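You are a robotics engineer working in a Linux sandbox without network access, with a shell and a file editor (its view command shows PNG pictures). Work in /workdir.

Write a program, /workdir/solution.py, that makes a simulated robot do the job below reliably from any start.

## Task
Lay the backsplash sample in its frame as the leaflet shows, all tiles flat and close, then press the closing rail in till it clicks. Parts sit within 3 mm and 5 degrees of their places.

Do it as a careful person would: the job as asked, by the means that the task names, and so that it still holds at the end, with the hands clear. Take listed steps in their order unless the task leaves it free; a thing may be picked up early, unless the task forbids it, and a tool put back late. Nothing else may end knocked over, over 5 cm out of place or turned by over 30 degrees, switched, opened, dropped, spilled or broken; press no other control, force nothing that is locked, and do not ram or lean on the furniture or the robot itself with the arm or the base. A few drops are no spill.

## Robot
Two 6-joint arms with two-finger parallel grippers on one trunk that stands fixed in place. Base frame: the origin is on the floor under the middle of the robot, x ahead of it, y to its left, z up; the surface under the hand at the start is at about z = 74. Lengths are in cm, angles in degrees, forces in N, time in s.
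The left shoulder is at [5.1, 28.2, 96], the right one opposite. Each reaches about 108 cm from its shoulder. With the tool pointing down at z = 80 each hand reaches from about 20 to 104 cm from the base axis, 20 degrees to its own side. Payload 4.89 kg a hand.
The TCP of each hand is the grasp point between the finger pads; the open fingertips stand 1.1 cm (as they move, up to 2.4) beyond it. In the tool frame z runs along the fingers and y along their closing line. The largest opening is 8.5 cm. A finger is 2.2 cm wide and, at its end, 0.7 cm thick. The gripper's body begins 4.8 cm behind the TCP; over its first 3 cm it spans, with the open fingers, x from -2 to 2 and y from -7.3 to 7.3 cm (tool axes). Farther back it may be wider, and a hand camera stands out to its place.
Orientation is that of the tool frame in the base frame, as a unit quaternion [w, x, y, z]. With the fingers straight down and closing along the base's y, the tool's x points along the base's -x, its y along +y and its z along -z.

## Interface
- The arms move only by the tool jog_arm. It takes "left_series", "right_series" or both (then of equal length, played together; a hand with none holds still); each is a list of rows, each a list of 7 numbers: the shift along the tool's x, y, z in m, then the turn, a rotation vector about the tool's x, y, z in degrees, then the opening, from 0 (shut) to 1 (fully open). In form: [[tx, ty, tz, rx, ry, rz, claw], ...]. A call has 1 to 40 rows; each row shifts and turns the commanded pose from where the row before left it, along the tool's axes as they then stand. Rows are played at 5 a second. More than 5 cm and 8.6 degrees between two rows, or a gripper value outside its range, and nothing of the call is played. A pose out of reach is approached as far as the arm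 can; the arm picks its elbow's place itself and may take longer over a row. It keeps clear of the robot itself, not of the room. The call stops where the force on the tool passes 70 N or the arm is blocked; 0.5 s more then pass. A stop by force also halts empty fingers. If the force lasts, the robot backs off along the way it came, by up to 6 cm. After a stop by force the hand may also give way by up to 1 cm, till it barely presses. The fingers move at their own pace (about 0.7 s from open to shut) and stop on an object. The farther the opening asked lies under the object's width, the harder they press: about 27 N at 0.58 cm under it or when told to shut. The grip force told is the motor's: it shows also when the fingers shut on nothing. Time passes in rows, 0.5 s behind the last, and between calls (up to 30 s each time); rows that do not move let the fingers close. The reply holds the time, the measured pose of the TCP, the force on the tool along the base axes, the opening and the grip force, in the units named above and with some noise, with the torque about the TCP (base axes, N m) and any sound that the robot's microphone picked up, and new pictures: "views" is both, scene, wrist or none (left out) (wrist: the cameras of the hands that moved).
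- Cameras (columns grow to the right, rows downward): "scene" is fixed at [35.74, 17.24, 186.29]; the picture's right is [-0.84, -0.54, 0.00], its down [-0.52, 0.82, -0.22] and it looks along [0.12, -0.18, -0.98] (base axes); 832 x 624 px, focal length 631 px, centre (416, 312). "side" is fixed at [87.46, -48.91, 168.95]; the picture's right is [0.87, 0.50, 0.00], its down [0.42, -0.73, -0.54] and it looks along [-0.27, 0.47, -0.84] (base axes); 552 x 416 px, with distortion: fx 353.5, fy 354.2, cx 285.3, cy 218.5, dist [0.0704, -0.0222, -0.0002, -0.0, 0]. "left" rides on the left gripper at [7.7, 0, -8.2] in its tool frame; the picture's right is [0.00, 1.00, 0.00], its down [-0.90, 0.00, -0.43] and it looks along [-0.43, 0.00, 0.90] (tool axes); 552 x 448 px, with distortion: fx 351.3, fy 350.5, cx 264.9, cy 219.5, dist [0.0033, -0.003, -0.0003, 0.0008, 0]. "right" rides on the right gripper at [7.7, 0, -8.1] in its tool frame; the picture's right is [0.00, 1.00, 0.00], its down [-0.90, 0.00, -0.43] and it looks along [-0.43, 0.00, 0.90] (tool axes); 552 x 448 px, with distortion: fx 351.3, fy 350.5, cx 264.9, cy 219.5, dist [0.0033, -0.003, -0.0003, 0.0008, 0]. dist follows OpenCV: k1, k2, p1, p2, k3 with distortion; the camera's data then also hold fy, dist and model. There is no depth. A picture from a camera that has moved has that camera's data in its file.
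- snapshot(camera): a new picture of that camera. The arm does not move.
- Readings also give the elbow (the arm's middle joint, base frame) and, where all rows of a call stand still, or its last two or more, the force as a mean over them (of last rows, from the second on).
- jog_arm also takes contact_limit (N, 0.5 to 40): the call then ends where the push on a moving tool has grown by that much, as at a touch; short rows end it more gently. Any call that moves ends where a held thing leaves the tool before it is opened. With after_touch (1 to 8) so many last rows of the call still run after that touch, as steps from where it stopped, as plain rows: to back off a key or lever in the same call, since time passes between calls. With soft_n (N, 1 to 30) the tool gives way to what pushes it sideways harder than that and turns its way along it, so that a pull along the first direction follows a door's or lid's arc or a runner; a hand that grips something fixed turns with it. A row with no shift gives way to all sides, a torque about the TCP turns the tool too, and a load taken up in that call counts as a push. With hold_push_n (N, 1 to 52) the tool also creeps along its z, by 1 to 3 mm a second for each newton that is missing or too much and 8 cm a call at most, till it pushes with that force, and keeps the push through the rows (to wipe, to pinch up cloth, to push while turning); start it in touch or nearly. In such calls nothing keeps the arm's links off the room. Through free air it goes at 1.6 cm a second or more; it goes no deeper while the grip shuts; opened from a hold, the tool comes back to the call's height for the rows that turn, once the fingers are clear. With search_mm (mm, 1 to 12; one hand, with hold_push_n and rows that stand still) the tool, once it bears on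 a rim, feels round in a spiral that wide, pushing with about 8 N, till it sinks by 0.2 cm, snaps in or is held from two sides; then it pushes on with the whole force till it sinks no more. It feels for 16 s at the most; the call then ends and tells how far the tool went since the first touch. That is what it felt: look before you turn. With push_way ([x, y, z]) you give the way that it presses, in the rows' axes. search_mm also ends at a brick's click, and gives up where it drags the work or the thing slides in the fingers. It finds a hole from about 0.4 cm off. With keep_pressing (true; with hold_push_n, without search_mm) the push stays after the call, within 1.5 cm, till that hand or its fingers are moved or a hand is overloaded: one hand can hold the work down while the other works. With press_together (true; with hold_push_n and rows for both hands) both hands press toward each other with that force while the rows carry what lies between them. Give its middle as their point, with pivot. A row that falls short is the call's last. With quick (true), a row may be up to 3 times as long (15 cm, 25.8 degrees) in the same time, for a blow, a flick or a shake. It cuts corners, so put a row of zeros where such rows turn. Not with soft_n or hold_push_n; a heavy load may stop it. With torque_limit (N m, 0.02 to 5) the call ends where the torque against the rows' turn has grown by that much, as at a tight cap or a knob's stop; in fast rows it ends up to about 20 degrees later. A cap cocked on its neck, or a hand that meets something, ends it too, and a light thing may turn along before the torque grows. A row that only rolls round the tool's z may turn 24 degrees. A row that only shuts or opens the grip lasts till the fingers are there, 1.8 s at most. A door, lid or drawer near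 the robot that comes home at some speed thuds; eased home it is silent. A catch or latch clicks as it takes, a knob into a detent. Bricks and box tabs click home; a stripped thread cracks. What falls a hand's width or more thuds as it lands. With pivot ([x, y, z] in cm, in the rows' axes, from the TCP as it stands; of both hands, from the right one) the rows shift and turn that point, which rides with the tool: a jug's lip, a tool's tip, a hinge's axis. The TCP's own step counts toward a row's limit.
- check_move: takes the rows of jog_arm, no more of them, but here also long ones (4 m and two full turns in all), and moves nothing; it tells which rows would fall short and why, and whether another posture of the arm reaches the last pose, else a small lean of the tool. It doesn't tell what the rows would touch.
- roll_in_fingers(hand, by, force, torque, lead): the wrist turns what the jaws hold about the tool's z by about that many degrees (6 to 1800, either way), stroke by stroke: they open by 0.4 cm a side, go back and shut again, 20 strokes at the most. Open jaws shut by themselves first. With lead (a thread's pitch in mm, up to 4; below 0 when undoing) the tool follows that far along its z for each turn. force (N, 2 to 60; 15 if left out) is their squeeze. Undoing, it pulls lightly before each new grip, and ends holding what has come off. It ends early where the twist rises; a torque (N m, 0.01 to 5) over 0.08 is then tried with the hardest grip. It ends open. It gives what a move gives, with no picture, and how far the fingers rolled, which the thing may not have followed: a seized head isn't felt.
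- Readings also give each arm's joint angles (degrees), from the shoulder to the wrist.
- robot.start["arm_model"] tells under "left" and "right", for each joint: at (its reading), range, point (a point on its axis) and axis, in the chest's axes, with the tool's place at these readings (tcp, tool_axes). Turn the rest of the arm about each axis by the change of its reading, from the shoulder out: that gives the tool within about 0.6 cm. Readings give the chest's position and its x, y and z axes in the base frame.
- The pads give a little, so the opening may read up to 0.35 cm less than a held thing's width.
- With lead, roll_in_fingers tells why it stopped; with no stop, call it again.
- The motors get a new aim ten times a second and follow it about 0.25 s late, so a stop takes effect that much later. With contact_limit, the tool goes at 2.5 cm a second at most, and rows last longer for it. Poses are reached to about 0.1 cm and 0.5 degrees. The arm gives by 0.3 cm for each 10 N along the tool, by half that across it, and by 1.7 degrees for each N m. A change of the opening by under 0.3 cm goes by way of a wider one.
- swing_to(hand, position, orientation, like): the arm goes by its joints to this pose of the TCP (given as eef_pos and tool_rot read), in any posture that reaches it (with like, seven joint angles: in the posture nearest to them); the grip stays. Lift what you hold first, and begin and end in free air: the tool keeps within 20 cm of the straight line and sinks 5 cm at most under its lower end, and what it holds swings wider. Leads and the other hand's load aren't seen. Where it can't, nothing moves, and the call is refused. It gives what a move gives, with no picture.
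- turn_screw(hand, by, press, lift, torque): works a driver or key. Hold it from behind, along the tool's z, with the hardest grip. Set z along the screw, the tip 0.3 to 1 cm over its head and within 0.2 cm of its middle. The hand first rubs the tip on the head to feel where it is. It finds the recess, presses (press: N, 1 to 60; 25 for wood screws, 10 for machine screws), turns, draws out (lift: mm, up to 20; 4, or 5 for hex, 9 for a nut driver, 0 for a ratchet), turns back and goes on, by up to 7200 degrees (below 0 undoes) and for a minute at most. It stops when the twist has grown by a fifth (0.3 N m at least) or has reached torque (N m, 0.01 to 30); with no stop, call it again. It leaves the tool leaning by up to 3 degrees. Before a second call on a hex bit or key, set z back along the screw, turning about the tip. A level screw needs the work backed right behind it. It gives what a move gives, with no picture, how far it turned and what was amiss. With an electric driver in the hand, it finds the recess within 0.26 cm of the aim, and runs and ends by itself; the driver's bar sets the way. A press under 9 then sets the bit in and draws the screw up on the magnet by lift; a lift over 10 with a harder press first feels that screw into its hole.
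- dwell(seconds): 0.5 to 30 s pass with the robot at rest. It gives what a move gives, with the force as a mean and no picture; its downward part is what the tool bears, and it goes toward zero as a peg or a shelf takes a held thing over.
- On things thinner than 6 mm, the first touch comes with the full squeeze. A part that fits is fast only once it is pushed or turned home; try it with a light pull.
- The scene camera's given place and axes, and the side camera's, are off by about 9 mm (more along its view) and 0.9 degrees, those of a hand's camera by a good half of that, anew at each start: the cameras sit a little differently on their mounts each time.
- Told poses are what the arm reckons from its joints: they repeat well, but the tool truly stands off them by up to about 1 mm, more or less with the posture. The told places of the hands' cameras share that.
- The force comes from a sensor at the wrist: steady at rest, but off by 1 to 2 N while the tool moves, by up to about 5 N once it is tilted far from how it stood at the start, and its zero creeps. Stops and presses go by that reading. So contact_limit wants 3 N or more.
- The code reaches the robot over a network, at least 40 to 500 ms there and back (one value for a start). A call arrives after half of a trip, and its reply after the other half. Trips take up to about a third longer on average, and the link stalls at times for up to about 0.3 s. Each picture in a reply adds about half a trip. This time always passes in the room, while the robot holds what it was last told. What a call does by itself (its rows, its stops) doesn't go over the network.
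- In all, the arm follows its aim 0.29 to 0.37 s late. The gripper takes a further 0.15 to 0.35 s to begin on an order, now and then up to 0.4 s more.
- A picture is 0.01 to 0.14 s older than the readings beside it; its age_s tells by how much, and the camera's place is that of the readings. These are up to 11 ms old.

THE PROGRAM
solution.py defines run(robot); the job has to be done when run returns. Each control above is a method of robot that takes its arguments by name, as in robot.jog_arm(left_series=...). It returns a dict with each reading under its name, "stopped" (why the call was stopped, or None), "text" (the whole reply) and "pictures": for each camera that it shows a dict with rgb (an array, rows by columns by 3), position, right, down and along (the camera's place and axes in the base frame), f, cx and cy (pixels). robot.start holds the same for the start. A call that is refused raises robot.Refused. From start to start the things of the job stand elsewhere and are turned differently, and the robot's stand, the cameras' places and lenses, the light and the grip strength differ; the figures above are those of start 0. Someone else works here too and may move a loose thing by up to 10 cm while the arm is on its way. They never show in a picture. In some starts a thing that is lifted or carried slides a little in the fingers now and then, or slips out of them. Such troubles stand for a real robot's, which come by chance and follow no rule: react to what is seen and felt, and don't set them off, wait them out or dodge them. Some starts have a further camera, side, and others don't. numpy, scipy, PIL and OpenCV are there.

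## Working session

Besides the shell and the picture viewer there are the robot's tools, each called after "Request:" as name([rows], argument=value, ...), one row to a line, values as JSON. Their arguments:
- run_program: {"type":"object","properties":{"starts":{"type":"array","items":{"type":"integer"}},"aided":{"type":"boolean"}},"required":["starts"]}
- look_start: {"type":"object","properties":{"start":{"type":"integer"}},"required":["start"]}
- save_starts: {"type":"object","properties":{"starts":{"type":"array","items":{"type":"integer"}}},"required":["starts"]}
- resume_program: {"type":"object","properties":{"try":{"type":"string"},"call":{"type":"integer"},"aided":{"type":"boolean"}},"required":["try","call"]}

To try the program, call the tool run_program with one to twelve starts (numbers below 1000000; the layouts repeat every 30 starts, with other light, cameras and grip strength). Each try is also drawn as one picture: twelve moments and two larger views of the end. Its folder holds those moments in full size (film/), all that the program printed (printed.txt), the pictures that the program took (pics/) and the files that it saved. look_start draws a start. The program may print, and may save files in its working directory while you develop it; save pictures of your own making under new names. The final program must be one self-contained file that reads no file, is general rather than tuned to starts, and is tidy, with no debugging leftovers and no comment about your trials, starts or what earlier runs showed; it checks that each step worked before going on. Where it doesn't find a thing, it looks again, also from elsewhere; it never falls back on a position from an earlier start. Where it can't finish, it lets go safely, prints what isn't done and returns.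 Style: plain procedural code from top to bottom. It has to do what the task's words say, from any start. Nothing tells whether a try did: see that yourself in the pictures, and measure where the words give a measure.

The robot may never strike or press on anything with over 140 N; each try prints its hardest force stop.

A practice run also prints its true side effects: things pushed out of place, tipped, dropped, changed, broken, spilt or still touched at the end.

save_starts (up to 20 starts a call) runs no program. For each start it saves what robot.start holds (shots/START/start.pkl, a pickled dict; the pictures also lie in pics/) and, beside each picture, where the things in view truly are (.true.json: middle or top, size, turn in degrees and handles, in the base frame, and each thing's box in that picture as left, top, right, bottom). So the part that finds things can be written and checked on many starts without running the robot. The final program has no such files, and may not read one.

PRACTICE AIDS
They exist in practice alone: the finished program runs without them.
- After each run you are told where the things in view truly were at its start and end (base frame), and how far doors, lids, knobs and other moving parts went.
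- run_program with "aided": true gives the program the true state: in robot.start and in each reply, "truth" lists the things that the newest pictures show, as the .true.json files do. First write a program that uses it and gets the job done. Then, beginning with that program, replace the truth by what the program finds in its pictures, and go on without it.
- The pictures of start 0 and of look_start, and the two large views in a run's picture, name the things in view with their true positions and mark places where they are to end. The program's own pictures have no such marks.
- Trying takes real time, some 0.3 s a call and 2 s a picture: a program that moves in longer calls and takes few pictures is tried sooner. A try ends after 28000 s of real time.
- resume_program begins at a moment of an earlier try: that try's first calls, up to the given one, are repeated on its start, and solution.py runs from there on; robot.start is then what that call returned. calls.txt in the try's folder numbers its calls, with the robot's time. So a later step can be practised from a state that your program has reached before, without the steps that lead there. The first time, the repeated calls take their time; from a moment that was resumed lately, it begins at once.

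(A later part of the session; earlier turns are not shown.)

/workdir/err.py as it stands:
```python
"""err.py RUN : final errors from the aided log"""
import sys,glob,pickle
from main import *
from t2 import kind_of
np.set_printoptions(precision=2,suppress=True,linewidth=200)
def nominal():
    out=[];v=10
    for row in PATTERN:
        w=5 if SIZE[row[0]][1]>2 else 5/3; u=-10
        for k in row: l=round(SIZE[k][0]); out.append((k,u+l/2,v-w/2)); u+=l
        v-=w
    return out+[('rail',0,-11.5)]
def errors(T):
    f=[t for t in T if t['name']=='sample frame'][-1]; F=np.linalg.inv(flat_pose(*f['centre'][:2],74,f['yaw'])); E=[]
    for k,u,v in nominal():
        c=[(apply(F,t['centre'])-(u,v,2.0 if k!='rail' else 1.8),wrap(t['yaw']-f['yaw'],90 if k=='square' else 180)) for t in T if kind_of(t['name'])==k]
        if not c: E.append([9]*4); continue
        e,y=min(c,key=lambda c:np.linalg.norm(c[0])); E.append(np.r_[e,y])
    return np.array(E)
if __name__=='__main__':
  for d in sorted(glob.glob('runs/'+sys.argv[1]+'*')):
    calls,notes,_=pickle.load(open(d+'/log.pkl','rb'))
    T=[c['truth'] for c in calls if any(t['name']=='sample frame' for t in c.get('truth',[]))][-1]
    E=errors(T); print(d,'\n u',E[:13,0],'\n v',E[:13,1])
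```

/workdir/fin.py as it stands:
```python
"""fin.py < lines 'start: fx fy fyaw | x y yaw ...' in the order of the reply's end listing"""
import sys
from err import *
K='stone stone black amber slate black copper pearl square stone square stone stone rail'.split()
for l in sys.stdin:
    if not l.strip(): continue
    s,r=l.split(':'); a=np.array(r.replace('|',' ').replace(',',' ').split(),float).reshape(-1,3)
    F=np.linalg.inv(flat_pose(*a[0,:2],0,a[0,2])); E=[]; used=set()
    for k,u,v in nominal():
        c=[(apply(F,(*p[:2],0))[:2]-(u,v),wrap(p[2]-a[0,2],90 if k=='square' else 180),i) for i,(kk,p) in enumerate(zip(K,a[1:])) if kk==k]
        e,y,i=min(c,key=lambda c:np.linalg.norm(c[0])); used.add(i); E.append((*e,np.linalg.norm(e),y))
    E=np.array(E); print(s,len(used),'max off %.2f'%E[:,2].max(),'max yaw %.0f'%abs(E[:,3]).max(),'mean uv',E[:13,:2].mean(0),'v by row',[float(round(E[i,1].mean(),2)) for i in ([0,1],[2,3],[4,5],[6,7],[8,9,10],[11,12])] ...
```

Request:
run_program(starts=[451,459,460,461,465,466,467,470,477,478], aided=false)

```text
start 451: the program ran to its end; ended at 1206 s after 446 calls; force stops 0; side effects: none; picture: runs/032_start451/film.png
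truly, at the start (base frame, cm): sample frame middle [66.8, -4.2, 75.3], turned 8.0 degrees; stone tile middle [38.3, 7.7, 74.6], turned -87.0 degrees; stone tile middle [33.2, 22.7, 74.6], turned -117.0 degrees; black strip middle [42.0, -24.9, 74.6], turned 13.0 degrees; amber strip middle [62.2, -32.5, 74.6], turned 34.0 degrees; slate strip middle [62.1, -43.9, 74.6], turned 45.0 degrees; black strip middle [67.2, -22.1, 74.6], turned -175.0 degrees; copper strip middle [36.9, -7.9, 74.6], turned 73.0 degrees; pearl strip middle [51.2, -33.3, 74.6], turned -126.0 degrees; square stone tile middle [86.4, 38.0, 74.6], turned -101.0 degrees; stone tile middle [64.1, 17.0, 74.6], turned -90.0 degrees; square stone tile middle [41.9, -38.0, 74.6], turned -110.0 degrees; stone tile middle [52.4, 31.5, 74.6], turned 63.0 degrees; stone tile middle [76.8, 19.8, 74.6], turned -98.0 degrees; closing rail middle [78.4, -32.6, 75.9], turned -91.0 degrees; drilled stile middle [58.6, -52.5, 85.4], turned -90.0 degrees
truly, at the end (base frame, cm): sample frame middle [66.8, -4.2, 75.3], turned 8.0 degrees; stone tile middle [67.0, -6.6, 76.0], turned 8.0 degrees; stone tile middle [72.8, -10.8, 76.0], turned -172.0 degrees; black strip middle [70.0, -1.1, 76.0], turned -172.0 degrees; amber strip middle [72.7, 0.9, 76.0], turned -172.0 degrees; slate strip middle [60.0, -2.5, 76.0], turned -172.0 degrees; black strip middle [62.7, -0.5, 76.0], turned -172.0 degrees; copper strip middle [63.2, -3.8, 76.0], turned 8.0 degrees; pearl strip middle [73.1, -2.3, 76.0], turned 8.0 degrees; square stone tile middle [74.5, -5.5, 76.0], turned -82.0 degrees; stone tile middle [60.8, 2.6, 76.0], turned 8.0 degrees; square stone tile middle [59.7, -7.7, 76.0], turned -82.0 degrees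; stone tile middle [62.9, -12.2, 76.0], turned 8.0 degrees; stone tile middle [70.7, 4.0, 76.0], turned 8.0 degrees; closing rail middle [68.4, -15.6, 75.8], turned 8.0 degrees; drilled stile middle [58.6, -52.5, 85.4], turned -90.0 degrees
Looking for the stone part.
Looking for the stone part.
Looking for the stone part.
All tiles are laid and the rail has clicked in.

start 459: the program ran to its end; ended at 1213 s after 515 calls; force stops 0; side effects: none; picture: runs/032_start459/film.png
truly, at the start (base frame, cm): sample frame middle [66.9, -4.6, 75.3], turned -86.0 degrees; stone tile middle [38.9, 10.7, 74.6], turned 165.0 degrees; stone tile middle [47.2, 30.4, 74.6], turned 47.0 degrees; black strip middle [54.5, -26.6, 74.6], turned -77.0 degrees; amber strip middle [62.5, -27.4, 74.6], turned 125.0 degrees; slate strip middle [47.4, -22.5, 74.6], turned 83.0 degrees; black strip middle [69.7, -30.9, 74.6], turned -94.0 degrees; copper strip middle [39.9, -31.1, 74.6], turned -122.0 degrees; pearl strip middle [54.8, -40.3, 74.6], turned 83.0 degrees; square stone tile middle [83.0, 23.6, 74.6], turned 82.0 degrees; stone tile middle [82.7, 32.9, 74.6], turned -34.0 degrees; square stone tile middle [70.0, -43.2, 74.6], turned -65.0 degrees; stone tile middle [57.2, 17.1, 74.6], turned 103.0 degrees; stone tile middle [71.1, 16.9, 74.6], turned -54.0 degrees; closing rail middle [77.9, -31.6, 75.9], turned -85.0 degrees; drilled stile middle [58.6, -52.5, 85.4], turned -90.0 degrees
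truly, at the end (base frame, cm): sample frame middle [66.9, -4.6, 75.3], turned -86.0 degrees; stone tile middle [64.6, -4.7, 76.0], turned 94.0 degrees; stone tile middle [59.2, -0.1, 76.0], turned -86.0 degrees; black strip middle [69.8, -8.0, 76.0], turned 94.0 degrees; amber strip middle [71.6, -10.9, 76.0], turned -86.0 degrees; slate strip middle [69.1, 2.1, 76.0], turned -86.0 degrees; black strip middle [70.9, -0.8, 76.0], turned 94.0 degrees; copper strip middle [67.7, -1.1, 76.0], turned 94.0 degrees; pearl strip middle [68.3, -11.1, 76.0], turned -86.0 degrees; square stone tile middle [64.1, 2.8, 76.0], turned 94.0 degrees; stone tile middle [59.8, -10.0, 76.0], turned 94.0 degrees; square stone tile middle [65.0, -12.2, 76.0], turned 3.0 degrees; stone tile middle [74.8, -9.1, 76.0], turned -86.0 degrees; stone tile middle [74.1, 0.9, 76.0], turned -86.0 degrees; closing rail middle [55.5, -5.4, 75.8], turned -86.0 degrees; drilled stile middle [58.6, -52.5, 85.4], turned -90.0 degrees
Looking for the stone part.
Looking for the black part.
Looking for the stone part.
Looking for the stone part.
All tiles are laid and the rail has clicked in.

start 460: the program ran to its end; ended at 866 s after 416 calls; force stops 0; side effects: none; picture: runs/032_start460/film.png
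truly, at the start (base frame, cm): sample frame middle [65.6, 4.2, 75.3], turned -91.0 degrees; stone tile middle [45.3, 26.1, 74.6], turned 95.0 degrees; stone tile middle [41.6, 10.0, 74.6], turned 29.0 degrees; black strip middle [54.8, -19.3, 74.6], turned 163.0 degrees; amber strip middle [58.1, -34.4, 74.6], turned -157.0 degrees; slate strip middle [69.1, -16.1, 74.6], turned -31.0 degrees; black strip middle [44.2, -5.4, 74.6], turned 47.0 degrees; copper strip middle [39.4, -21.9, 74.6], turned -91.0 degrees; pearl strip middle [49.1, -28.7, 74.6], turned -1.0 degrees; square stone tile middle [67.4, 22.5, 74.6], turned 82.0 degrees; stone tile middle [54.4, 37.5, 74.6], turned 111.0 degrees; square stone tile middle [67.1, -31.7, 74.6], turned 144.0 degrees; stone tile middle [76.1, 42.3, 74.6], turned -103.0 degrees; stone tile middle [76.2, 23.9, 74.6], turned -76.0 degrees; closing rail middle [77.4, -24.1, 75.9], turned -92.0 degrees; rail holder middle [77.4, -24.1, 74.8], turned -92.0 degrees
truly, at the end (base frame, cm): sample frame middle [65.6, 4.2, 75.3], turned -91.0 degrees; stone tile middle [63.3, 4.3, 76.0], turned 89.0 degrees; stone tile middle [73.0, -0.9, 76.0], turned 89.0 degrees; black strip middle [68.1, 0.6, 76.0], turned -91.0 degrees; amber strip middle [69.7, -2.4, 76.0], turned -91.0 degrees; slate strip middle [68.3, 10.7, 76.0], turned -91.0 degrees; black strip middle [69.9, 7.6, 76.0], turned -91.0 degrees; copper strip middle [66.6, 7.7, 76.0], turned 89.0 degrees; pearl strip middle [66.4, -2.3, 76.0], turned 89.0 degrees; square stone tile middle [63.4, 11.8, 76.0], turned -1.0 degrees; stone tile middle [58.4, 9.4, 76.0], turned 89.0 degrees; square stone tile middle [63.1, -3.2, 76.0], turned -92.0 degrees; stone tile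 middle [58.0, -0.6, 76.0], turned -92.0 degrees; stone tile middle [73.2, 9.1, 76.0], turned -91.0 degrees; closing rail middle [54.1, 4.5, 75.8], turned 89.0 degrees; drilled stile middle [58.6, -42.5, 85.4], turned -90.0 degrees
Looking for the square part.
Looking for the rail part.
All tiles are laid and the rail has clicked in.

start 461: the program ran to its end; ended at 797 s after 373 calls; force stops 0; side effects: none; picture: runs/032_start461/film.png
truly, at the start (base frame, cm): sample frame middle [60.0, 7.0, 75.3], turned -89.0 degrees; stone tile middle [38.0, 12.6, 74.6], turned 47.0 degrees; stone tile middle [56.9, 41.1, 74.6], turned -116.0 degrees; black strip middle [45.2, -15.3, 74.6], turned -28.0 degrees; amber strip middle [47.5, -33.0, 74.6], turned 92.0 degrees; slate strip middle [43.0, -22.8, 74.6], turned 9.0 degrees; black strip middle [60.8, -20.1, 74.6], turned -104.0 degrees; copper strip middle [55.1, -17.3, 74.6], turned -89.0 degrees; pearl strip middle [34.8, -36.5, 74.6], turned -140.0 degrees; square stone tile middle [66.8, 39.5, 74.6], turned 176.0 degrees; stone tile middle [48.2, 27.6, 74.6], turned 5.0 degrees; square stone tile middle [82.7, -31.9, 74.6], turned -167.0 degrees; stone tile middle [65.4, 27.8, 74.6], turned 110.0 degrees; stone tile middle [83.2, 35.1, 74.6], turned 139.0 degrees; closing rail middle [70.4, -24.3, 75.9], turned -106.0 degrees; rail holder middle [70.4, -24.3, 74.8], turned -106.0 degrees
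truly, at the end (base frame, cm): sample frame middle [60.0, 7.0, 75.3], turned -89.0 degrees; stone tile middle [67.7, 2.3, 76.0], turned 91.0 degrees; stone tile middle [52.5, 11.9, 76.0], turned 91.0 degrees; black strip middle [62.7, 3.6, 76.0], turned 91.0 degrees; amber strip middle [64.4, 0.6, 76.0], turned -89.0 degrees; slate strip middle [62.5, 13.6, 76.0], turned -88.0 degrees; black strip middle [64.2, 10.6, 76.0], turned -89.0 degrees; copper strip middle [60.9, 10.6, 76.0], turned 91.0 degrees; pearl strip middle [61.1, 0.5, 76.0], turned -89.0 degrees; square stone tile middle [57.4, 14.5, 76.0], turned 92.0 degrees; stone tile middle [57.6, 7.0, 76.0], turned -88.0 degrees; square stone tile middle [57.8, -0.5, 76.0], turned 0.0 degrees; stone tile middle [67.4, 12.2, 76.0], turned 91.0 degrees; stone tile middle [52.7, 1.9, 76.0], turned -88.0 degrees; closing rail middle [48.5, 6.7, 75.8], turned 91.0 degrees; drilled stile middle [53.6, -42.5, 85.4], turned -90.0 degrees
Looking for the square part.
All tiles are laid and the rail has clicked in.

start 465: the program ran to its end; ended at 931 s after 359 calls; force stops 0; side effects: none; picture: runs/032_start465/film.png
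truly, at the start (base frame, cm): sample frame middle [60.0, 6.2, 75.3], turned -89.0 degrees; stone tile middle [36.3, 14.8, 74.6], turned 12.0 degrees; stone tile middle [49.6, 29.5, 74.6], turned -27.0 degrees; black strip middle [38.1, 1.7, 74.6], turned -16.0 degrees; amber strip middle [53.5, -32.1, 74.6], turned -143.0 degrees; slate strip middle [31.3, -26.5, 74.6], turned 121.0 degrees; black strip middle [64.7, -14.8, 74.6], turned -67.0 degrees; copper strip middle [56.4, -20.9, 74.6], turned -76.0 degrees; pearl strip middle [81.1, -24.6, 74.6], turned -110.0 degrees; square stone tile middle [49.3, 41.2, 74.6], turned 143.0 degrees; stone tile middle [37.0, 44.1, 74.6], turned -6.0 degrees; square stone tile middle [41.3, -26.0, 74.6], turned -58.0 degrees; stone tile middle [62.6, 34.0, 74.6], turned 87.0 degrees; stone tile middle [75.9, 33.1, 74.6], turned -74.0 degrees; closing rail middle [72.6, -22.8, 75.9], turned -90.0 degrees; rail holder middle [72.6, -22.8, 74.8], turned -90.0 degrees
truly, at the end (base frame, cm): sample frame middle [60.0, 6.2, 75.3], turned -89.0 degrees; stone tile middle [57.6, 6.3, 76.0], turned -90.0 degrees; stone tile middle [52.5, 11.2, 76.0], turned -89.0 degrees; black strip middle [62.6, 2.7, 76.0], turned 91.0 degrees; amber strip middle [64.3, -0.3, 76.0], turned -89.0 degrees; slate strip middle [62.5, 12.7, 76.0], turned 91.0 degrees; black strip middle [64.2, 9.8, 76.0], turned -89.0 degrees; copper strip middle [60.9, 9.7, 76.0], turned -89.0 degrees; pearl strip middle [61.0, -0.3, 76.0], turned -89.0 degrees; square stone tile middle [57.5, 13.7, 76.0], turned 0.0 degrees; stone tile middle [52.6, 1.2, 76.0], turned 91.0 degrees; square stone tile middle [57.6, -1.2, 76.0], turned 1.0 degrees; stone tile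 middle [67.5, 11.3, 76.0], turned -89.0 degrees; stone tile middle [67.5, 1.3, 76.0], turned 91.0 degrees; closing rail middle [48.5, 6.1, 75.8], turned 91.0 degrees; drilled stile middle [53.6, -42.5, 85.4], turned -90.0 degrees
All tiles are laid and the rail has clicked in.

start 466: the program ran to its end; ended at 1021 s after 400 calls; force stops 0; side effects: none; picture: runs/032_start466/film.png
truly, at the start (base frame, cm): sample frame middle [66.5, -5.2, 75.3], turned -88.0 degrees; stone tile middle [68.7, 31.5, 74.6], turned 59.0 degrees; stone tile middle [52.4, 41.4, 74.6], turned 101.0 degrees; black strip middle [67.4, -21.8, 74.6], turned -177.0 degrees; amber strip middle [88.0, -39.1, 74.6], turned 143.0 degrees; slate strip middle [51.1, -25.1, 74.6], turned -3.0 degrees; black strip middle [39.8, -11.4, 74.6], turned -175.0 degrees; copper strip middle [34.0, -25.8, 74.6], turned 35.0 degrees; pearl strip middle [68.6, -31.1, 74.6], turned 33.0 degrees; square stone tile middle [88.7, 31.3, 74.6], turned -10.0 degrees; stone tile middle [62.4, 15.5, 74.6], turned -86.0 degrees; square stone tile middle [62.8, -41.9, 74.6], turned 144.0 degrees; stone tile middle [52.8, 28.6, 74.6], turned 166.0 degrees; stone tile middle [74.2, 15.4, 74.6], turned -72.0 degrees; closing rail middle [77.6, -32.8, 75.9], turned -90.0 degrees; drilled stile middle [58.6, -52.5, 85.4], turned -90.0 degrees
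truly, at the end (base frame, cm): sample frame middle [66.5, -5.2, 75.3], turned -88.0 degrees; stone tile middle [59.0, -0.4, 76.0], turned -88.0 degrees; stone tile middle [59.3, -10.4, 76.0], turned 92.0 degrees; black strip middle [70.7, -1.6, 76.0], turned 91.0 degrees; amber strip middle [70.9, -11.7, 76.0], turned -88.0 degrees; slate strip middle [68.9, 1.3, 76.0], turned -89.0 degrees; black strip middle [69.2, -8.7, 76.0], turned -88.0 degrees; copper strip middle [67.4, -1.7, 76.0], turned -89.0 degrees; pearl strip middle [67.6, -11.7, 76.0], turned 92.0 degrees; square stone tile middle [63.9, 2.3, 76.0], turned -88.0 degrees; stone tile middle [74.2, -10.0, 76.0], turned 91.0 degrees; square stone tile middle [64.4, -12.7, 76.0], turned -88.0 degrees; stone tile middle [64.1, -5.2, 76.0], turned 92.0 degrees; stone tile middle [73.9, 0.0, 76.0], turned -89.0 degrees; closing rail middle [55.0, -5.5, 75.8], turned -88.0 degrees; drilled stile middle [58.6, -52.5, 85.4], turned -90.0 degrees
Looking for the black part.
All tiles are laid and the rail has clicked in.

start 467: the program ran to its end; ended at 799 s after 357 calls; force stops 0; side effects: none; picture: runs/032_start467/film.png
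truly, at the start (base frame, cm): sample frame middle [76.8, 2.4, 75.3], turned -90.0 degrees; stone tile middle [53.6, -0.3, 74.6], turned -95.0 degrees; stone tile middle [66.9, 25.9, 74.6], turned -155.0 degrees; black strip middle [78.0, -19.7, 74.6], turned -136.0 degrees; amber strip middle [56.6, -11.3, 74.6], turned 87.0 degrees; slate strip middle [81.7, -40.2, 74.6], turned -117.0 degrees; black strip middle [73.3, -29.0, 74.6], turned 179.0 degrees; copper strip middle [43.9, -36.4, 74.6], turned -95.0 degrees; pearl strip middle [68.5, -21.7, 74.6], turned 73.0 degrees; square stone tile middle [81.4, 22.2, 74.6], turned 119.0 degrees; stone tile middle [48.7, 15.4, 74.6], turned 112.0 degrees; square stone tile middle [98.1, -34.6, 74.6], turned -19.0 degrees; stone tile middle [82.0, 44.3, 74.6], turned 20.0 degrees; stone tile middle [90.9, 32.1, 74.6], turned 14.0 degrees; closing rail middle [87.6, -27.8, 75.9], turned -90.0 degrees; drilled stile middle [68.6, -47.5, 85.4], turned -90.0 degrees
truly, at the end (base frame, cm): sample frame middle [76.8, 2.4, 75.3], turned -90.0 degrees; stone tile middle [84.4, -2.5, 76.0], turned -90.0 degrees; stone tile middle [84.4, 7.5, 76.0], turned 90.0 degrees; black strip middle [81.1, 6.0, 76.0], turned 90.0 degrees; amber strip middle [81.1, -4.1, 76.0], turned 90.0 degrees; slate strip middle [79.4, 9.0, 76.0], turned 90.0 degrees; black strip middle [79.5, -1.1, 76.0], turned -90.0 degrees; copper strip middle [77.8, 5.9, 76.0], turned -90.0 degrees; pearl strip middle [77.8, -4.1, 76.0], turned 90.0 degrees; square stone tile middle [74.4, 9.9, 76.0], turned 0.0 degrees; stone tile middle [74.5, 2.5, 76.0], turned 90.0 degrees; square stone tile middle [74.5, -5.1, 76.0], turned 90.0 degrees; stone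 tile middle [69.4, -2.6, 76.0], turned 90.0 degrees; stone tile middle [69.4, 7.4, 76.0], turned -90.0 degrees; closing rail middle [65.3, 2.3, 75.8], turned 90.0 degrees; drilled stile middle [68.6, -47.5, 85.4], turned -90.0 degrees
All tiles are laid and the rail has clicked in.

start 470: the program ran to its end; ended at 974 s after 393 calls; force stops 0; side effects: none; picture: runs/032_start470/film.png
truly, at the start (base frame, cm): sample frame middle [62.4, 1.3, 75.3], turned -93.0 degrees; stone tile middle [70.9, 41.3, 74.6], turned 48.0 degrees; stone tile middle [47.2, 37.6, 74.6], turned -124.0 degrees; black strip middle [35.1, -7.0, 74.6], turned 16.0 degrees; amber strip middle [40.6, -24.4, 74.6], turned 3.0 degrees; slate strip middle [51.9, -18.2, 74.6], turned -87.0 degrees; black strip middle [60.7, -23.9, 74.6], turned -77.0 degrees; copper strip middle [41.0, -18.1, 74.6], turned -178.0 degrees; pearl strip middle [40.6, -31.3, 74.6], turned 47.0 degrees; square stone tile middle [65.2, 20.2, 74.6], turned -114.0 degrees; stone tile middle [34.6, 3.6, 74.6], turned 8.0 degrees; square stone tile middle [61.2, -37.2, 74.6], turned -96.0 degrees; stone tile middle [54.4, 22.0, 74.6], turned -122.0 degrees; stone tile middle [38.7, 15.9, 74.6], turned 169.0 degrees; closing rail middle [73.8, -32.5, 75.9], turned -89.0 degrees; drilled stile middle [53.6, -47.5, 85.4], turned -90.0 degrees
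truly, at the end (base frame, cm): sample frame middle [62.4, 1.3, 75.3], turned -93.0 degrees; stone tile middle [54.7, -3.2, 76.0], turned 87.0 degrees; stone tile middle [55.4, 6.8, 76.0], turned 87.0 degrees; black strip middle [64.8, -2.4, 76.0], turned 86.0 degrees; amber strip middle [66.3, -5.5, 76.0], turned 86.0 degrees; slate strip middle [65.4, 7.7, 76.0], turned 87.0 degrees; black strip middle [66.9, 4.6, 76.0], turned -93.0 degrees; copper strip middle [63.6, 4.8, 76.0], turned 87.0 degrees; pearl strip middle [62.9, -5.3, 76.0], turned 86.0 degrees; square stone tile middle [60.5, 9.0, 76.0], turned 176.0 degrees; stone tile middle [69.7, -4.1, 76.0], turned 87.0 degrees; square stone tile middle [59.6, -6.0, 76.0], turned -3.0 degrees; stone tile middle [70.2, 5.9, 76.0], turned 87.0 degrees; stone tile middle [60.1, 1.5, 76.0], turned 86.0 degrees; closing rail middle [50.9, 2.0, 75.8], turned -94.0 degrees; drilled stile middle [53.6, -47.5, 85.4], turned -90.0 degrees
Looking for the amber part.
Looking for the amber part.
All tiles are laid and the rail has clicked in.

start 477: the program ran to its end; ended at 784 s after 362 calls; force stops 0; side effects: none; picture: runs/032_start477/film.png
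truly, at the start (base frame, cm): sample frame middle [59.5, -3.0, 75.3], turned -91.0 degrees; stone tile middle [37.3, 5.4, 74.6], turned -59.0 degrees; stone tile middle [43.6, 33.9, 74.6], turned 51.0 degrees; black strip middle [48.4, -29.2, 74.6], turned -69.0 degrees; amber strip middle [53.3, -40.9, 74.6], turned -5.0 degrees; slate strip middle [42.1, -41.3, 74.6], turned 30.0 degrees; black strip middle [66.0, -28.2, 74.6], turned -85.0 degrees; copper strip middle [58.3, -30.4, 74.6], turned -82.0 degrees; pearl strip middle [65.7, -43.7, 74.6], turned 124.0 degrees; square stone tile middle [34.5, 15.3, 74.6], turned 84.0 degrees; stone tile middle [52.8, 18.6, 74.6], turned 53.0 degrees; square stone tile middle [38.5, -30.8, 74.6], turned 109.0 degrees; stone tile middle [60.3, 39.3, 74.6], turned 89.0 degrees; stone tile middle [74.1, 30.9, 74.6], turned -174.0 degrees; closing rail middle [72.6, -32.8, 75.9], turned -90.0 degrees; drilled stile middle [53.6, -52.5, 85.4], turned -90.0 degrees
truly, at the end (base frame, cm): sample frame middle [59.5, -2.9, 75.3], turned -92.0 degrees; stone tile middle [66.9, -8.0, 76.0], turned 88.0 degrees; stone tile middle [52.3, 2.4, 76.0], turned -92.0 degrees; black strip middle [62.0, -6.5, 76.0], turned 89.0 degrees; amber strip middle [63.6, -9.6, 76.0], turned 88.0 degrees; slate strip middle [62.3, 3.6, 76.0], turned -91.0 degrees; black strip middle [63.9, 0.5, 76.0], turned -91.0 degrees; copper strip middle [60.6, 0.6, 76.0], turned -91.0 degrees; pearl strip middle [60.3, -9.4, 76.0], turned 89.0 degrees; square stone tile middle [57.4, 4.7, 76.0], turned -2.0 degrees; stone tile middle [67.2, 1.9, 76.0], turned -91.0 degrees; square stone tile middle [57.0, -10.2, 76.0], turned 179.0 degrees; stone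 tile middle [52.0, -7.6, 76.0], turned 89.0 degrees; stone tile middle [57.2, -2.8, 76.0], turned 89.0 degrees; closing rail middle [48.0, -2.6, 75.8], turned -92.0 degrees; drilled stile middle [53.6, -52.5, 85.4], turned -90.0 degrees
All tiles are laid and the rail has clicked in.

start 478: the program ran to its end; ended at 940 s after 370 calls; force stops 0; side effects: bs holder was pushed out of place; picture: runs/032_start478/film.png
truly, at the start (base frame, cm): sample frame middle [68.0, 3.8, 75.3], turned 91.0 degrees; stone tile middle [97.2, 33.0, 74.6], turned -47.0 degrees; stone tile middle [56.4, 49.5, 74.6], turned 99.0 degrees; black strip middle [41.3, -18.1, 74.6], turned 178.0 degrees; amber strip middle [62.9, -31.8, 74.6], turned -5.0 degrees; slate strip middle [44.8, -33.8, 74.6], turned 65.0 degrees; black strip middle [48.6, -8.4, 74.6], turned 69.0 degrees; copper strip middle [61.3, -18.6, 74.6], turned -75.0 degrees; pearl strip middle [55.2, -24.4, 74.6], turned 75.0 degrees; square stone tile middle [59.5, 32.3, 74.6], turned 52.0 degrees; stone tile middle [49.7, 33.0, 74.6], turned 66.0 degrees; square stone tile middle [90.9, -29.2, 74.6], turned -87.0 degrees; stone tile middle [85.5, 40.0, 74.6], turned 72.0 degrees; stone tile middle [70.6, 25.8, 74.6], turned 141.0 degrees; closing rail middle [73.1, -22.3, 75.2], turned 73.0 degrees; drilled stile middle [63.6, -42.5, 85.4], turned -90.0 degrees
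truly, at the end (base frame, cm): sample frame middle [68.0, 3.8, 75.3], turned 91.0 degrees; stone tile middle [97.2, 33.0, 74.6], turned -47.0 degrees; stone tile middle [56.4, 49.5, 74.6], turned 99.0 degrees; black strip middle [41.3, -18.1, 74.6], turned 178.0 degrees; amber strip middle [62.9, -31.8, 74.6], turned -5.0 degrees; slate strip middle [44.8, -33.8, 74.6], turned 65.0 degrees; black strip middle [48.6, -8.4, 74.6], turned 69.0 degrees; copper strip middle [61.3, -18.6, 74.6], turned -75.0 degrees; pearl strip middle [55.2, -24.4, 74.6], turned 75.0 degrees; square stone tile middle [59.5, 32.3, 74.6], turned 52.0 degrees; stone tile middle [41.9, 8.0, 74.6], turned 45.0 degrees; square stone tile middle [90.9, -29.2, 74.6], turned -87.0 degrees; stone tile middle [85.5, 40.0, 74.6], turned 72.0 degrees; stone tile middle [60.6, -1.4, 76.0], turned -89.0 degrees; closing rail middle [73.1, -22.3, 75.2], turned 73.0 degrees; drilled stile middle [63.6, -42.5, 85.4], turned -90.0 degrees
Looking for the stone part.
Looking for the stone part.
Stopped: the stone part could not be got into its place. Not done: stone, black, amber, slate, black, copper, pearl, square, stone, square, stone, stone, rail
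```

```bash
cd /workdir; python3 fin.py <<'E'
451: 66.8 -4.2 8|67.0 -6.6 8,72.8 -10.8 -172,70.0 -1.1 -172,72.7 0.9 -172,60.0 -2.5 -172,62.7 -0.5 -172,63.2 -3.8 8,73.1 -2.3 8,74.5 -5.5 -82,60.8 2.6 8,59.7 -7.7 -82,62.9 -12.2 8,70.7 4.0 8,68.4 -15.6 8
459: 66.9 -4.6 -86|64.6 -4.7 94,59.2 -0.1 -86,69.8 -8.0 94,71.6 -10.9 -86,69.1 2.1 -86,70.9 -0.8 94,67.7 -1.1 94,68.3 -11.1 -86,64.1 2.8 94,59.8 -10.0 94,65.0 -12.2 3,74.8 -9.1 -86,74.1 0.9 -86,55.5 -5.4 -86
460: 65.6 4.2 -91|63.3 4.3 89,73.0 -0.9 89,68.1 0.6 -91,69.7 -2.4 -91,68.3 10.7 -91,69.9 7.6 -91,66.6 7.7 89,66.4 -2.3 89,63.4 11.8 -1,58.4 9.4 89,63.1 -3.2 -92,58.0 -0.6 -92,73.2 9.1 -91,54.1 4.5 89
461: 60.0 7.0 -89|67.7 2.3 91,52.5 11.9 91,62.7 3.6 91,64.4 0.6 -89,62.5 13.6 -88,64.2 10.6 -89,60.9 10.6 91,61.1 0.5 -89,57.4 14.5 92,57.6 7.0 -88,57.8 -0.5 0,67.4 12.2 91,52.7 1.9 -88,48.5 6.7 91
465: 60.0 6.2 -89|57.6 6.3 -90,52.5 11.2 -89,62.6 2.7 91,64.3 -0.3 -89,62.5 12.7 91,64.2 9.8 -89,60.9 9.7 -89,61.0 -0.3 -89,57.5 13.7 0,52.6 1.2 91,57.6 -1.2 1,67.5 11.3 -89,67.5 1.3 91,48.5 6.1 91
466: 66.5 -5.2 -88|59.0 -0.4 -88,59.3 -10.4 92,70.7 -1.6 91,70.9 -11.7 -88,68.9 1.3 -89,69.2 -8.7 -88,67.4 -1.7 -89,67.6 -11.7 92,63.9 2.3 -88,74.2 -10.0 91,64.4 -12.7 -88,64.1 -5.2 92,73.9 0.0 -89,55.0 -5.5 -88
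467: 76.8 2.4 -90|84.4 -2.5 -90,84.4 7.5 90,81.1 6.0 90,81.1 -4.1 90,79.4 9.0 90,79.5 -1.1 -90,77.8 5.9 -90,77.8 -4.1 90,74.4 9.9 0,74.5 2.5 90,74.5 -5.1 90,69.4 -2.6 90,69.4 7.4 90,65.3 2.3 90
470: 62.4 1.3 -93|54.7 -3.2 87,55.4 6.8 87,64.8 -2.4 86,66.3 -5.5 86,65.4 7.7 87,66.9 4.6 -93,63.6 4.8 87,62.9 -5.3 86,60.5 9.0 176,69.7 -4.1 87,59.6 -6.0 -3,70.2 5.9 87,60.1 1.5 86,50.9 2.0 -94
477: 59.5 -2.9 -92|66.9 -8.0 88,52.3 2.4 -92,62.0 -6.5 89,63.6 -9.6 88,62.3 3.6 -91,63.9 0.5 -91,60.6 0.6 -91,60.3 -9.4 89,57.4 4.7 -2,67.2 1.9 -91,57.0 -10.2 179,52.0 -7.6 89,57.2 -2.8 89,48.0 -2.6 -92
E
sed 's/ sup \([0-9.]*\).*/ sup \1/' runs/032_start478/notes.txt | grep -v "held\|checkpoint\|travel" | cut -c1-135 | head -64
```

```text
451 14 max off 0.17 max yaw 0 mean uv [-0.   0.1] v by row [0.07, 0.07, 0.13, 0.12, 0.09, 0.12]
459 14 max off 0.24 max yaw 1 mean uv [0.   0.12] v by row [0.07, 0.09, 0.16, 0.16, 0.17, 0.09]
460 14 max off 0.22 max yaw 1 mean uv [-0.03  0.09] v by row [0.0, 0.06, 0.07, 0.09, 0.17, 0.1]
461 14 max off 0.20 max yaw 1 mean uv [-0.05  0.1 ] v by row [0.05, 0.11, 0.13, 0.14, 0.1, 0.1]
465 14 max off 0.17 max yaw 1 mean uv [-0.03  0.06] v by row [0.0, 0.06, 0.08, 0.09, 0.07, 0.05]
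466 14 max off 0.19 max yaw 1 mean uv [0.02 0.11] v by row [0.05, 0.08, 0.1, 0.11, 0.13, 0.15]
467 14 max off 0.22 max yaw 0 mean uv [-0.04  0.14] v by row [0.1, 0.13, 0.15, 0.17, 0.17, 0.1]
470 14 max off 0.26 max yaw 1 mean uv [-0.03  0.12] v by row [0.06, 0.12, 0.13, 0.1, 0.16, 0.13]
477 14 max off 0.28 max yaw 1 mean uv [-0.05  0.14] v by row [0.05, 0.14, 0.1, 0.17, 0.2, 0.14]
#32 t50 found [68.  3.] 92.0
#40 t75 calibrated right [ 0.79 -0.05 -0.64] [-0.19  0.48 -0.96  0.22  0.31  0.07] 0.86 0.55 0.43 0.4
#49 t103 calibrated left [ 0.01  0.05 -0.04] [ 0.44  0.06  0.61  0.09  0.59 -0.46] 0.91
#49 t103 room
#49 t103 parts 13 ['stone'] square(60,32)0.73 black(41,-18)0.82 stone(97,33)0.86 black(49,-8)0.89 square(91,-29)0.92 stone(86,40)0.92 s
#62 t156 frame [ 0.   -0.01  0.03] 0.83 sup 0.85
#62 t156 parts 14 [] stone(83,-23)0.54 square(60,32)0.75 stone(97,33)0.84 black(41,-18)0.85 black(49,-8)0.90 stone(70,26)0.92 stone(86,
#84 t214 parts 14 [] stone(83,-23)0.62 square(60,32)0.72 black(41,-18)0.84 stone(97,33)0.85 stone(70,26)0.90 stone(86,40)0.93 stone(56,
#84 t214 grip stone [70.5  25.75 74.  ] -10.51 left [0. 0.] 6.98 0.0
#87 t244 refit stone [0.03 0.08 0.   0.39] 1.0  sup 0.91
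#90 t250 gripped stone 4.96 34.6 [-0.04  0.07 -0.01  0.18 -0.18  0.18]
#93 t258 frame [-0.05 -0.04 -0.  ] 0.91 sup 0.95
#96 t265 nudged 0.04 True [-0.7, 1.3, -0.4]
#97 t267 landed [ 0.02 -1.86  0.04] True [-0.3, 0.1, 0.2]
#102 t284 pushed [-0.03  0.   -0.09  0.35 -0.23  0.08] False [0.8, 0.2, 0.4]
#106 t289 frame [ 0.06 -0.04  0.02] 0.87 sup 0.94
#106 t289 check stone [0.05 0.09 0.29]  sup 0.95
#106 t289 grip stone [ 82.75 -23.    74.  ] -1.67 right [0. 0.] 6.98 0.0
#109 t300 refit stone [-0.32  0.27  0.    0.28] 1.0  sup 0.59
#112 t306 gripped stone 4.99 34.1 [-0.02  0.01 -0.03 -0.    0.16 -0.21]
#115 t314 frame [-0.05  0.03  0.2 ] 0.51 sup 0.62
#117 t318 early [-0.47 -0.    1.63  0.22  3.73 -0.03] 
#121 t333 put down stone [38. -2. 74.] 0.01 (9.98, 4.98, 1.2) False
#126 t342 frame [ 0.02  0.01 -0.18] 0.93 sup 0.95
#126 t342 grip stone [38. -2. 74.] -17.46 right [0. 0.] 6.98 0.0
#128 t346 refit stone [0.09 0.06 0.   0.18] 1.0  sup 0.44
#131 t352 gripped stone 4.99 34.8 [-0.03 -0.05 -0.01 -0.    0.16  0.18]
#134 t361 frame [ 0.01 -0.01  0.14] 0.91 sup 0.93
#137 t368 nudged 0.04 True [0.7, -2.0, -0.5]
#138 t370 not level [ 0.    0.06  1.08 -0.1  -1.54 -0.23] [0.4, -1.6, 0.1]
#143 t386 put down stone [38. -2. 74.] 0.05 (9.98, 4.98, 1.2) False
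#148 t395 frame [-0.  -0.  -0.1] 0.91 sup 0.93
#148 t395 grip stone [38. -2. 74.] -17.46 right [0. 0.] 6.98 0.0
#150 t399 refit stone [-0.1   0.08  0.    0.13] 1.0  sup 0.47
#153 t405 gripped stone 4.99 34.6 [ 0.02 -0.01 -0.    0.08  0.41  0.21]
#156 t414 frame [-0.03  0.04 -0.25] 0.63 sup 0.70
#164 t431 frame [-0.02 -0.02  0.25] 0.78 sup 0.85
#164 t431 fallen stone [62.2   9.15 78.42]
#164 t431 fit fallen [62.  10.6 76.2]4.98 0.35 [62.1  8.1 76. ]4.98 0.30 [62.1  8.1 76. ]4.98 0.30
#178 t462 frame [ 0.06  0.01 -0.08] 0.81 sup 0.84
#178 t462 parts 12 ['stone'] square(60,32)0.71 stone(97,33)0.87 black(41,-18)0.89 stone(56,50)0.91 square(91,-29)0.91 stone(86,40)0.91 
#200 t522 parts 12 ['stone'] square(60,32)0.70 stone(97,33)0.86 black(41,-18)0.87 square(91,-29)0.92 stone(56,50)0.93 stone(86,40)0.94 
#200 t522 faint stone (49.7,33.0)0.67 (92.3,-51.5)0.34 (35.0,-62.7)0.25 (89.8,-49.0)0.25
#200 t522 grip stone [49.67 33.   74.  ] 134.33 left [2. 0.] 6.98 125.01
#203 t558 refit stone [ 0.08 -0.01  0.   -0.32] 0.95  sup 0.94
#206 t564 gripped stone 4.96 34.6 [ 0.   -0.    0.06 -0.06  0.1  -0.24]
#209 t573 frame [-0.01 -0.02  0.16] 0.83 sup 0.83
#211 t576 early [ 0.5   0.14  3.15  0.03 -4.23  0.2 ] 
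#215 t589 put down stone [38. 22. 74.] 0.62 (9.98, 4.98, 1.2) False
#220 t598 frame [-0.07 -0.   -0.09] 0.87 sup 0.92
#220 t598 grip stone [38. 22. 74.] -24.36 left [0. 0.] 6.98 0.0
#222 t602 refit stone [-0.05 -0.13  0.    0.17] 1.0  sup 0.94
#225 t609 gripped stone 4.96 34.9 [-0.    0.03  0.03  0.06  0.15 -0.11]
#228 t616 frame [ 0.09  0.02 -0.04] 0.58 sup 0.63
#230 t619 early [-0.45  0.07  2.89  0.21  3.9  -0.33] 
#234 t632 put down stone [38. 22. 74.] 0.24 (9.98, 4.98, 1.2) False
#239 t641 frame [-0.02  0.03  0.05] 0.9 sup 0.93
#239 t641 grip stone [38. 22. 74.] -24.36 left [0. 0.] 6.98 0.0
#241 t646 refit stone [ 0.03  0.03  0.   -0.37] 1.0  sup 0.71
#244 t652 gripped stone 4.96 34.3 [-0.    0.01  0.03  0.11  0.04  0.07]
#247 t659 frame [ 0.04 -0.03 -0.09] 0.77 sup 0.86
#249 t662 early [ 0.56  0.02  2.84 -0.12 -3.69  0.04] 
#253 t675 put down stone [38. 22. 74.] 0.33 (9.98, 4.98, 1.2) False
#258 t684 frame [-0.1   0.02  0.01] 0.9 sup 0.92
```

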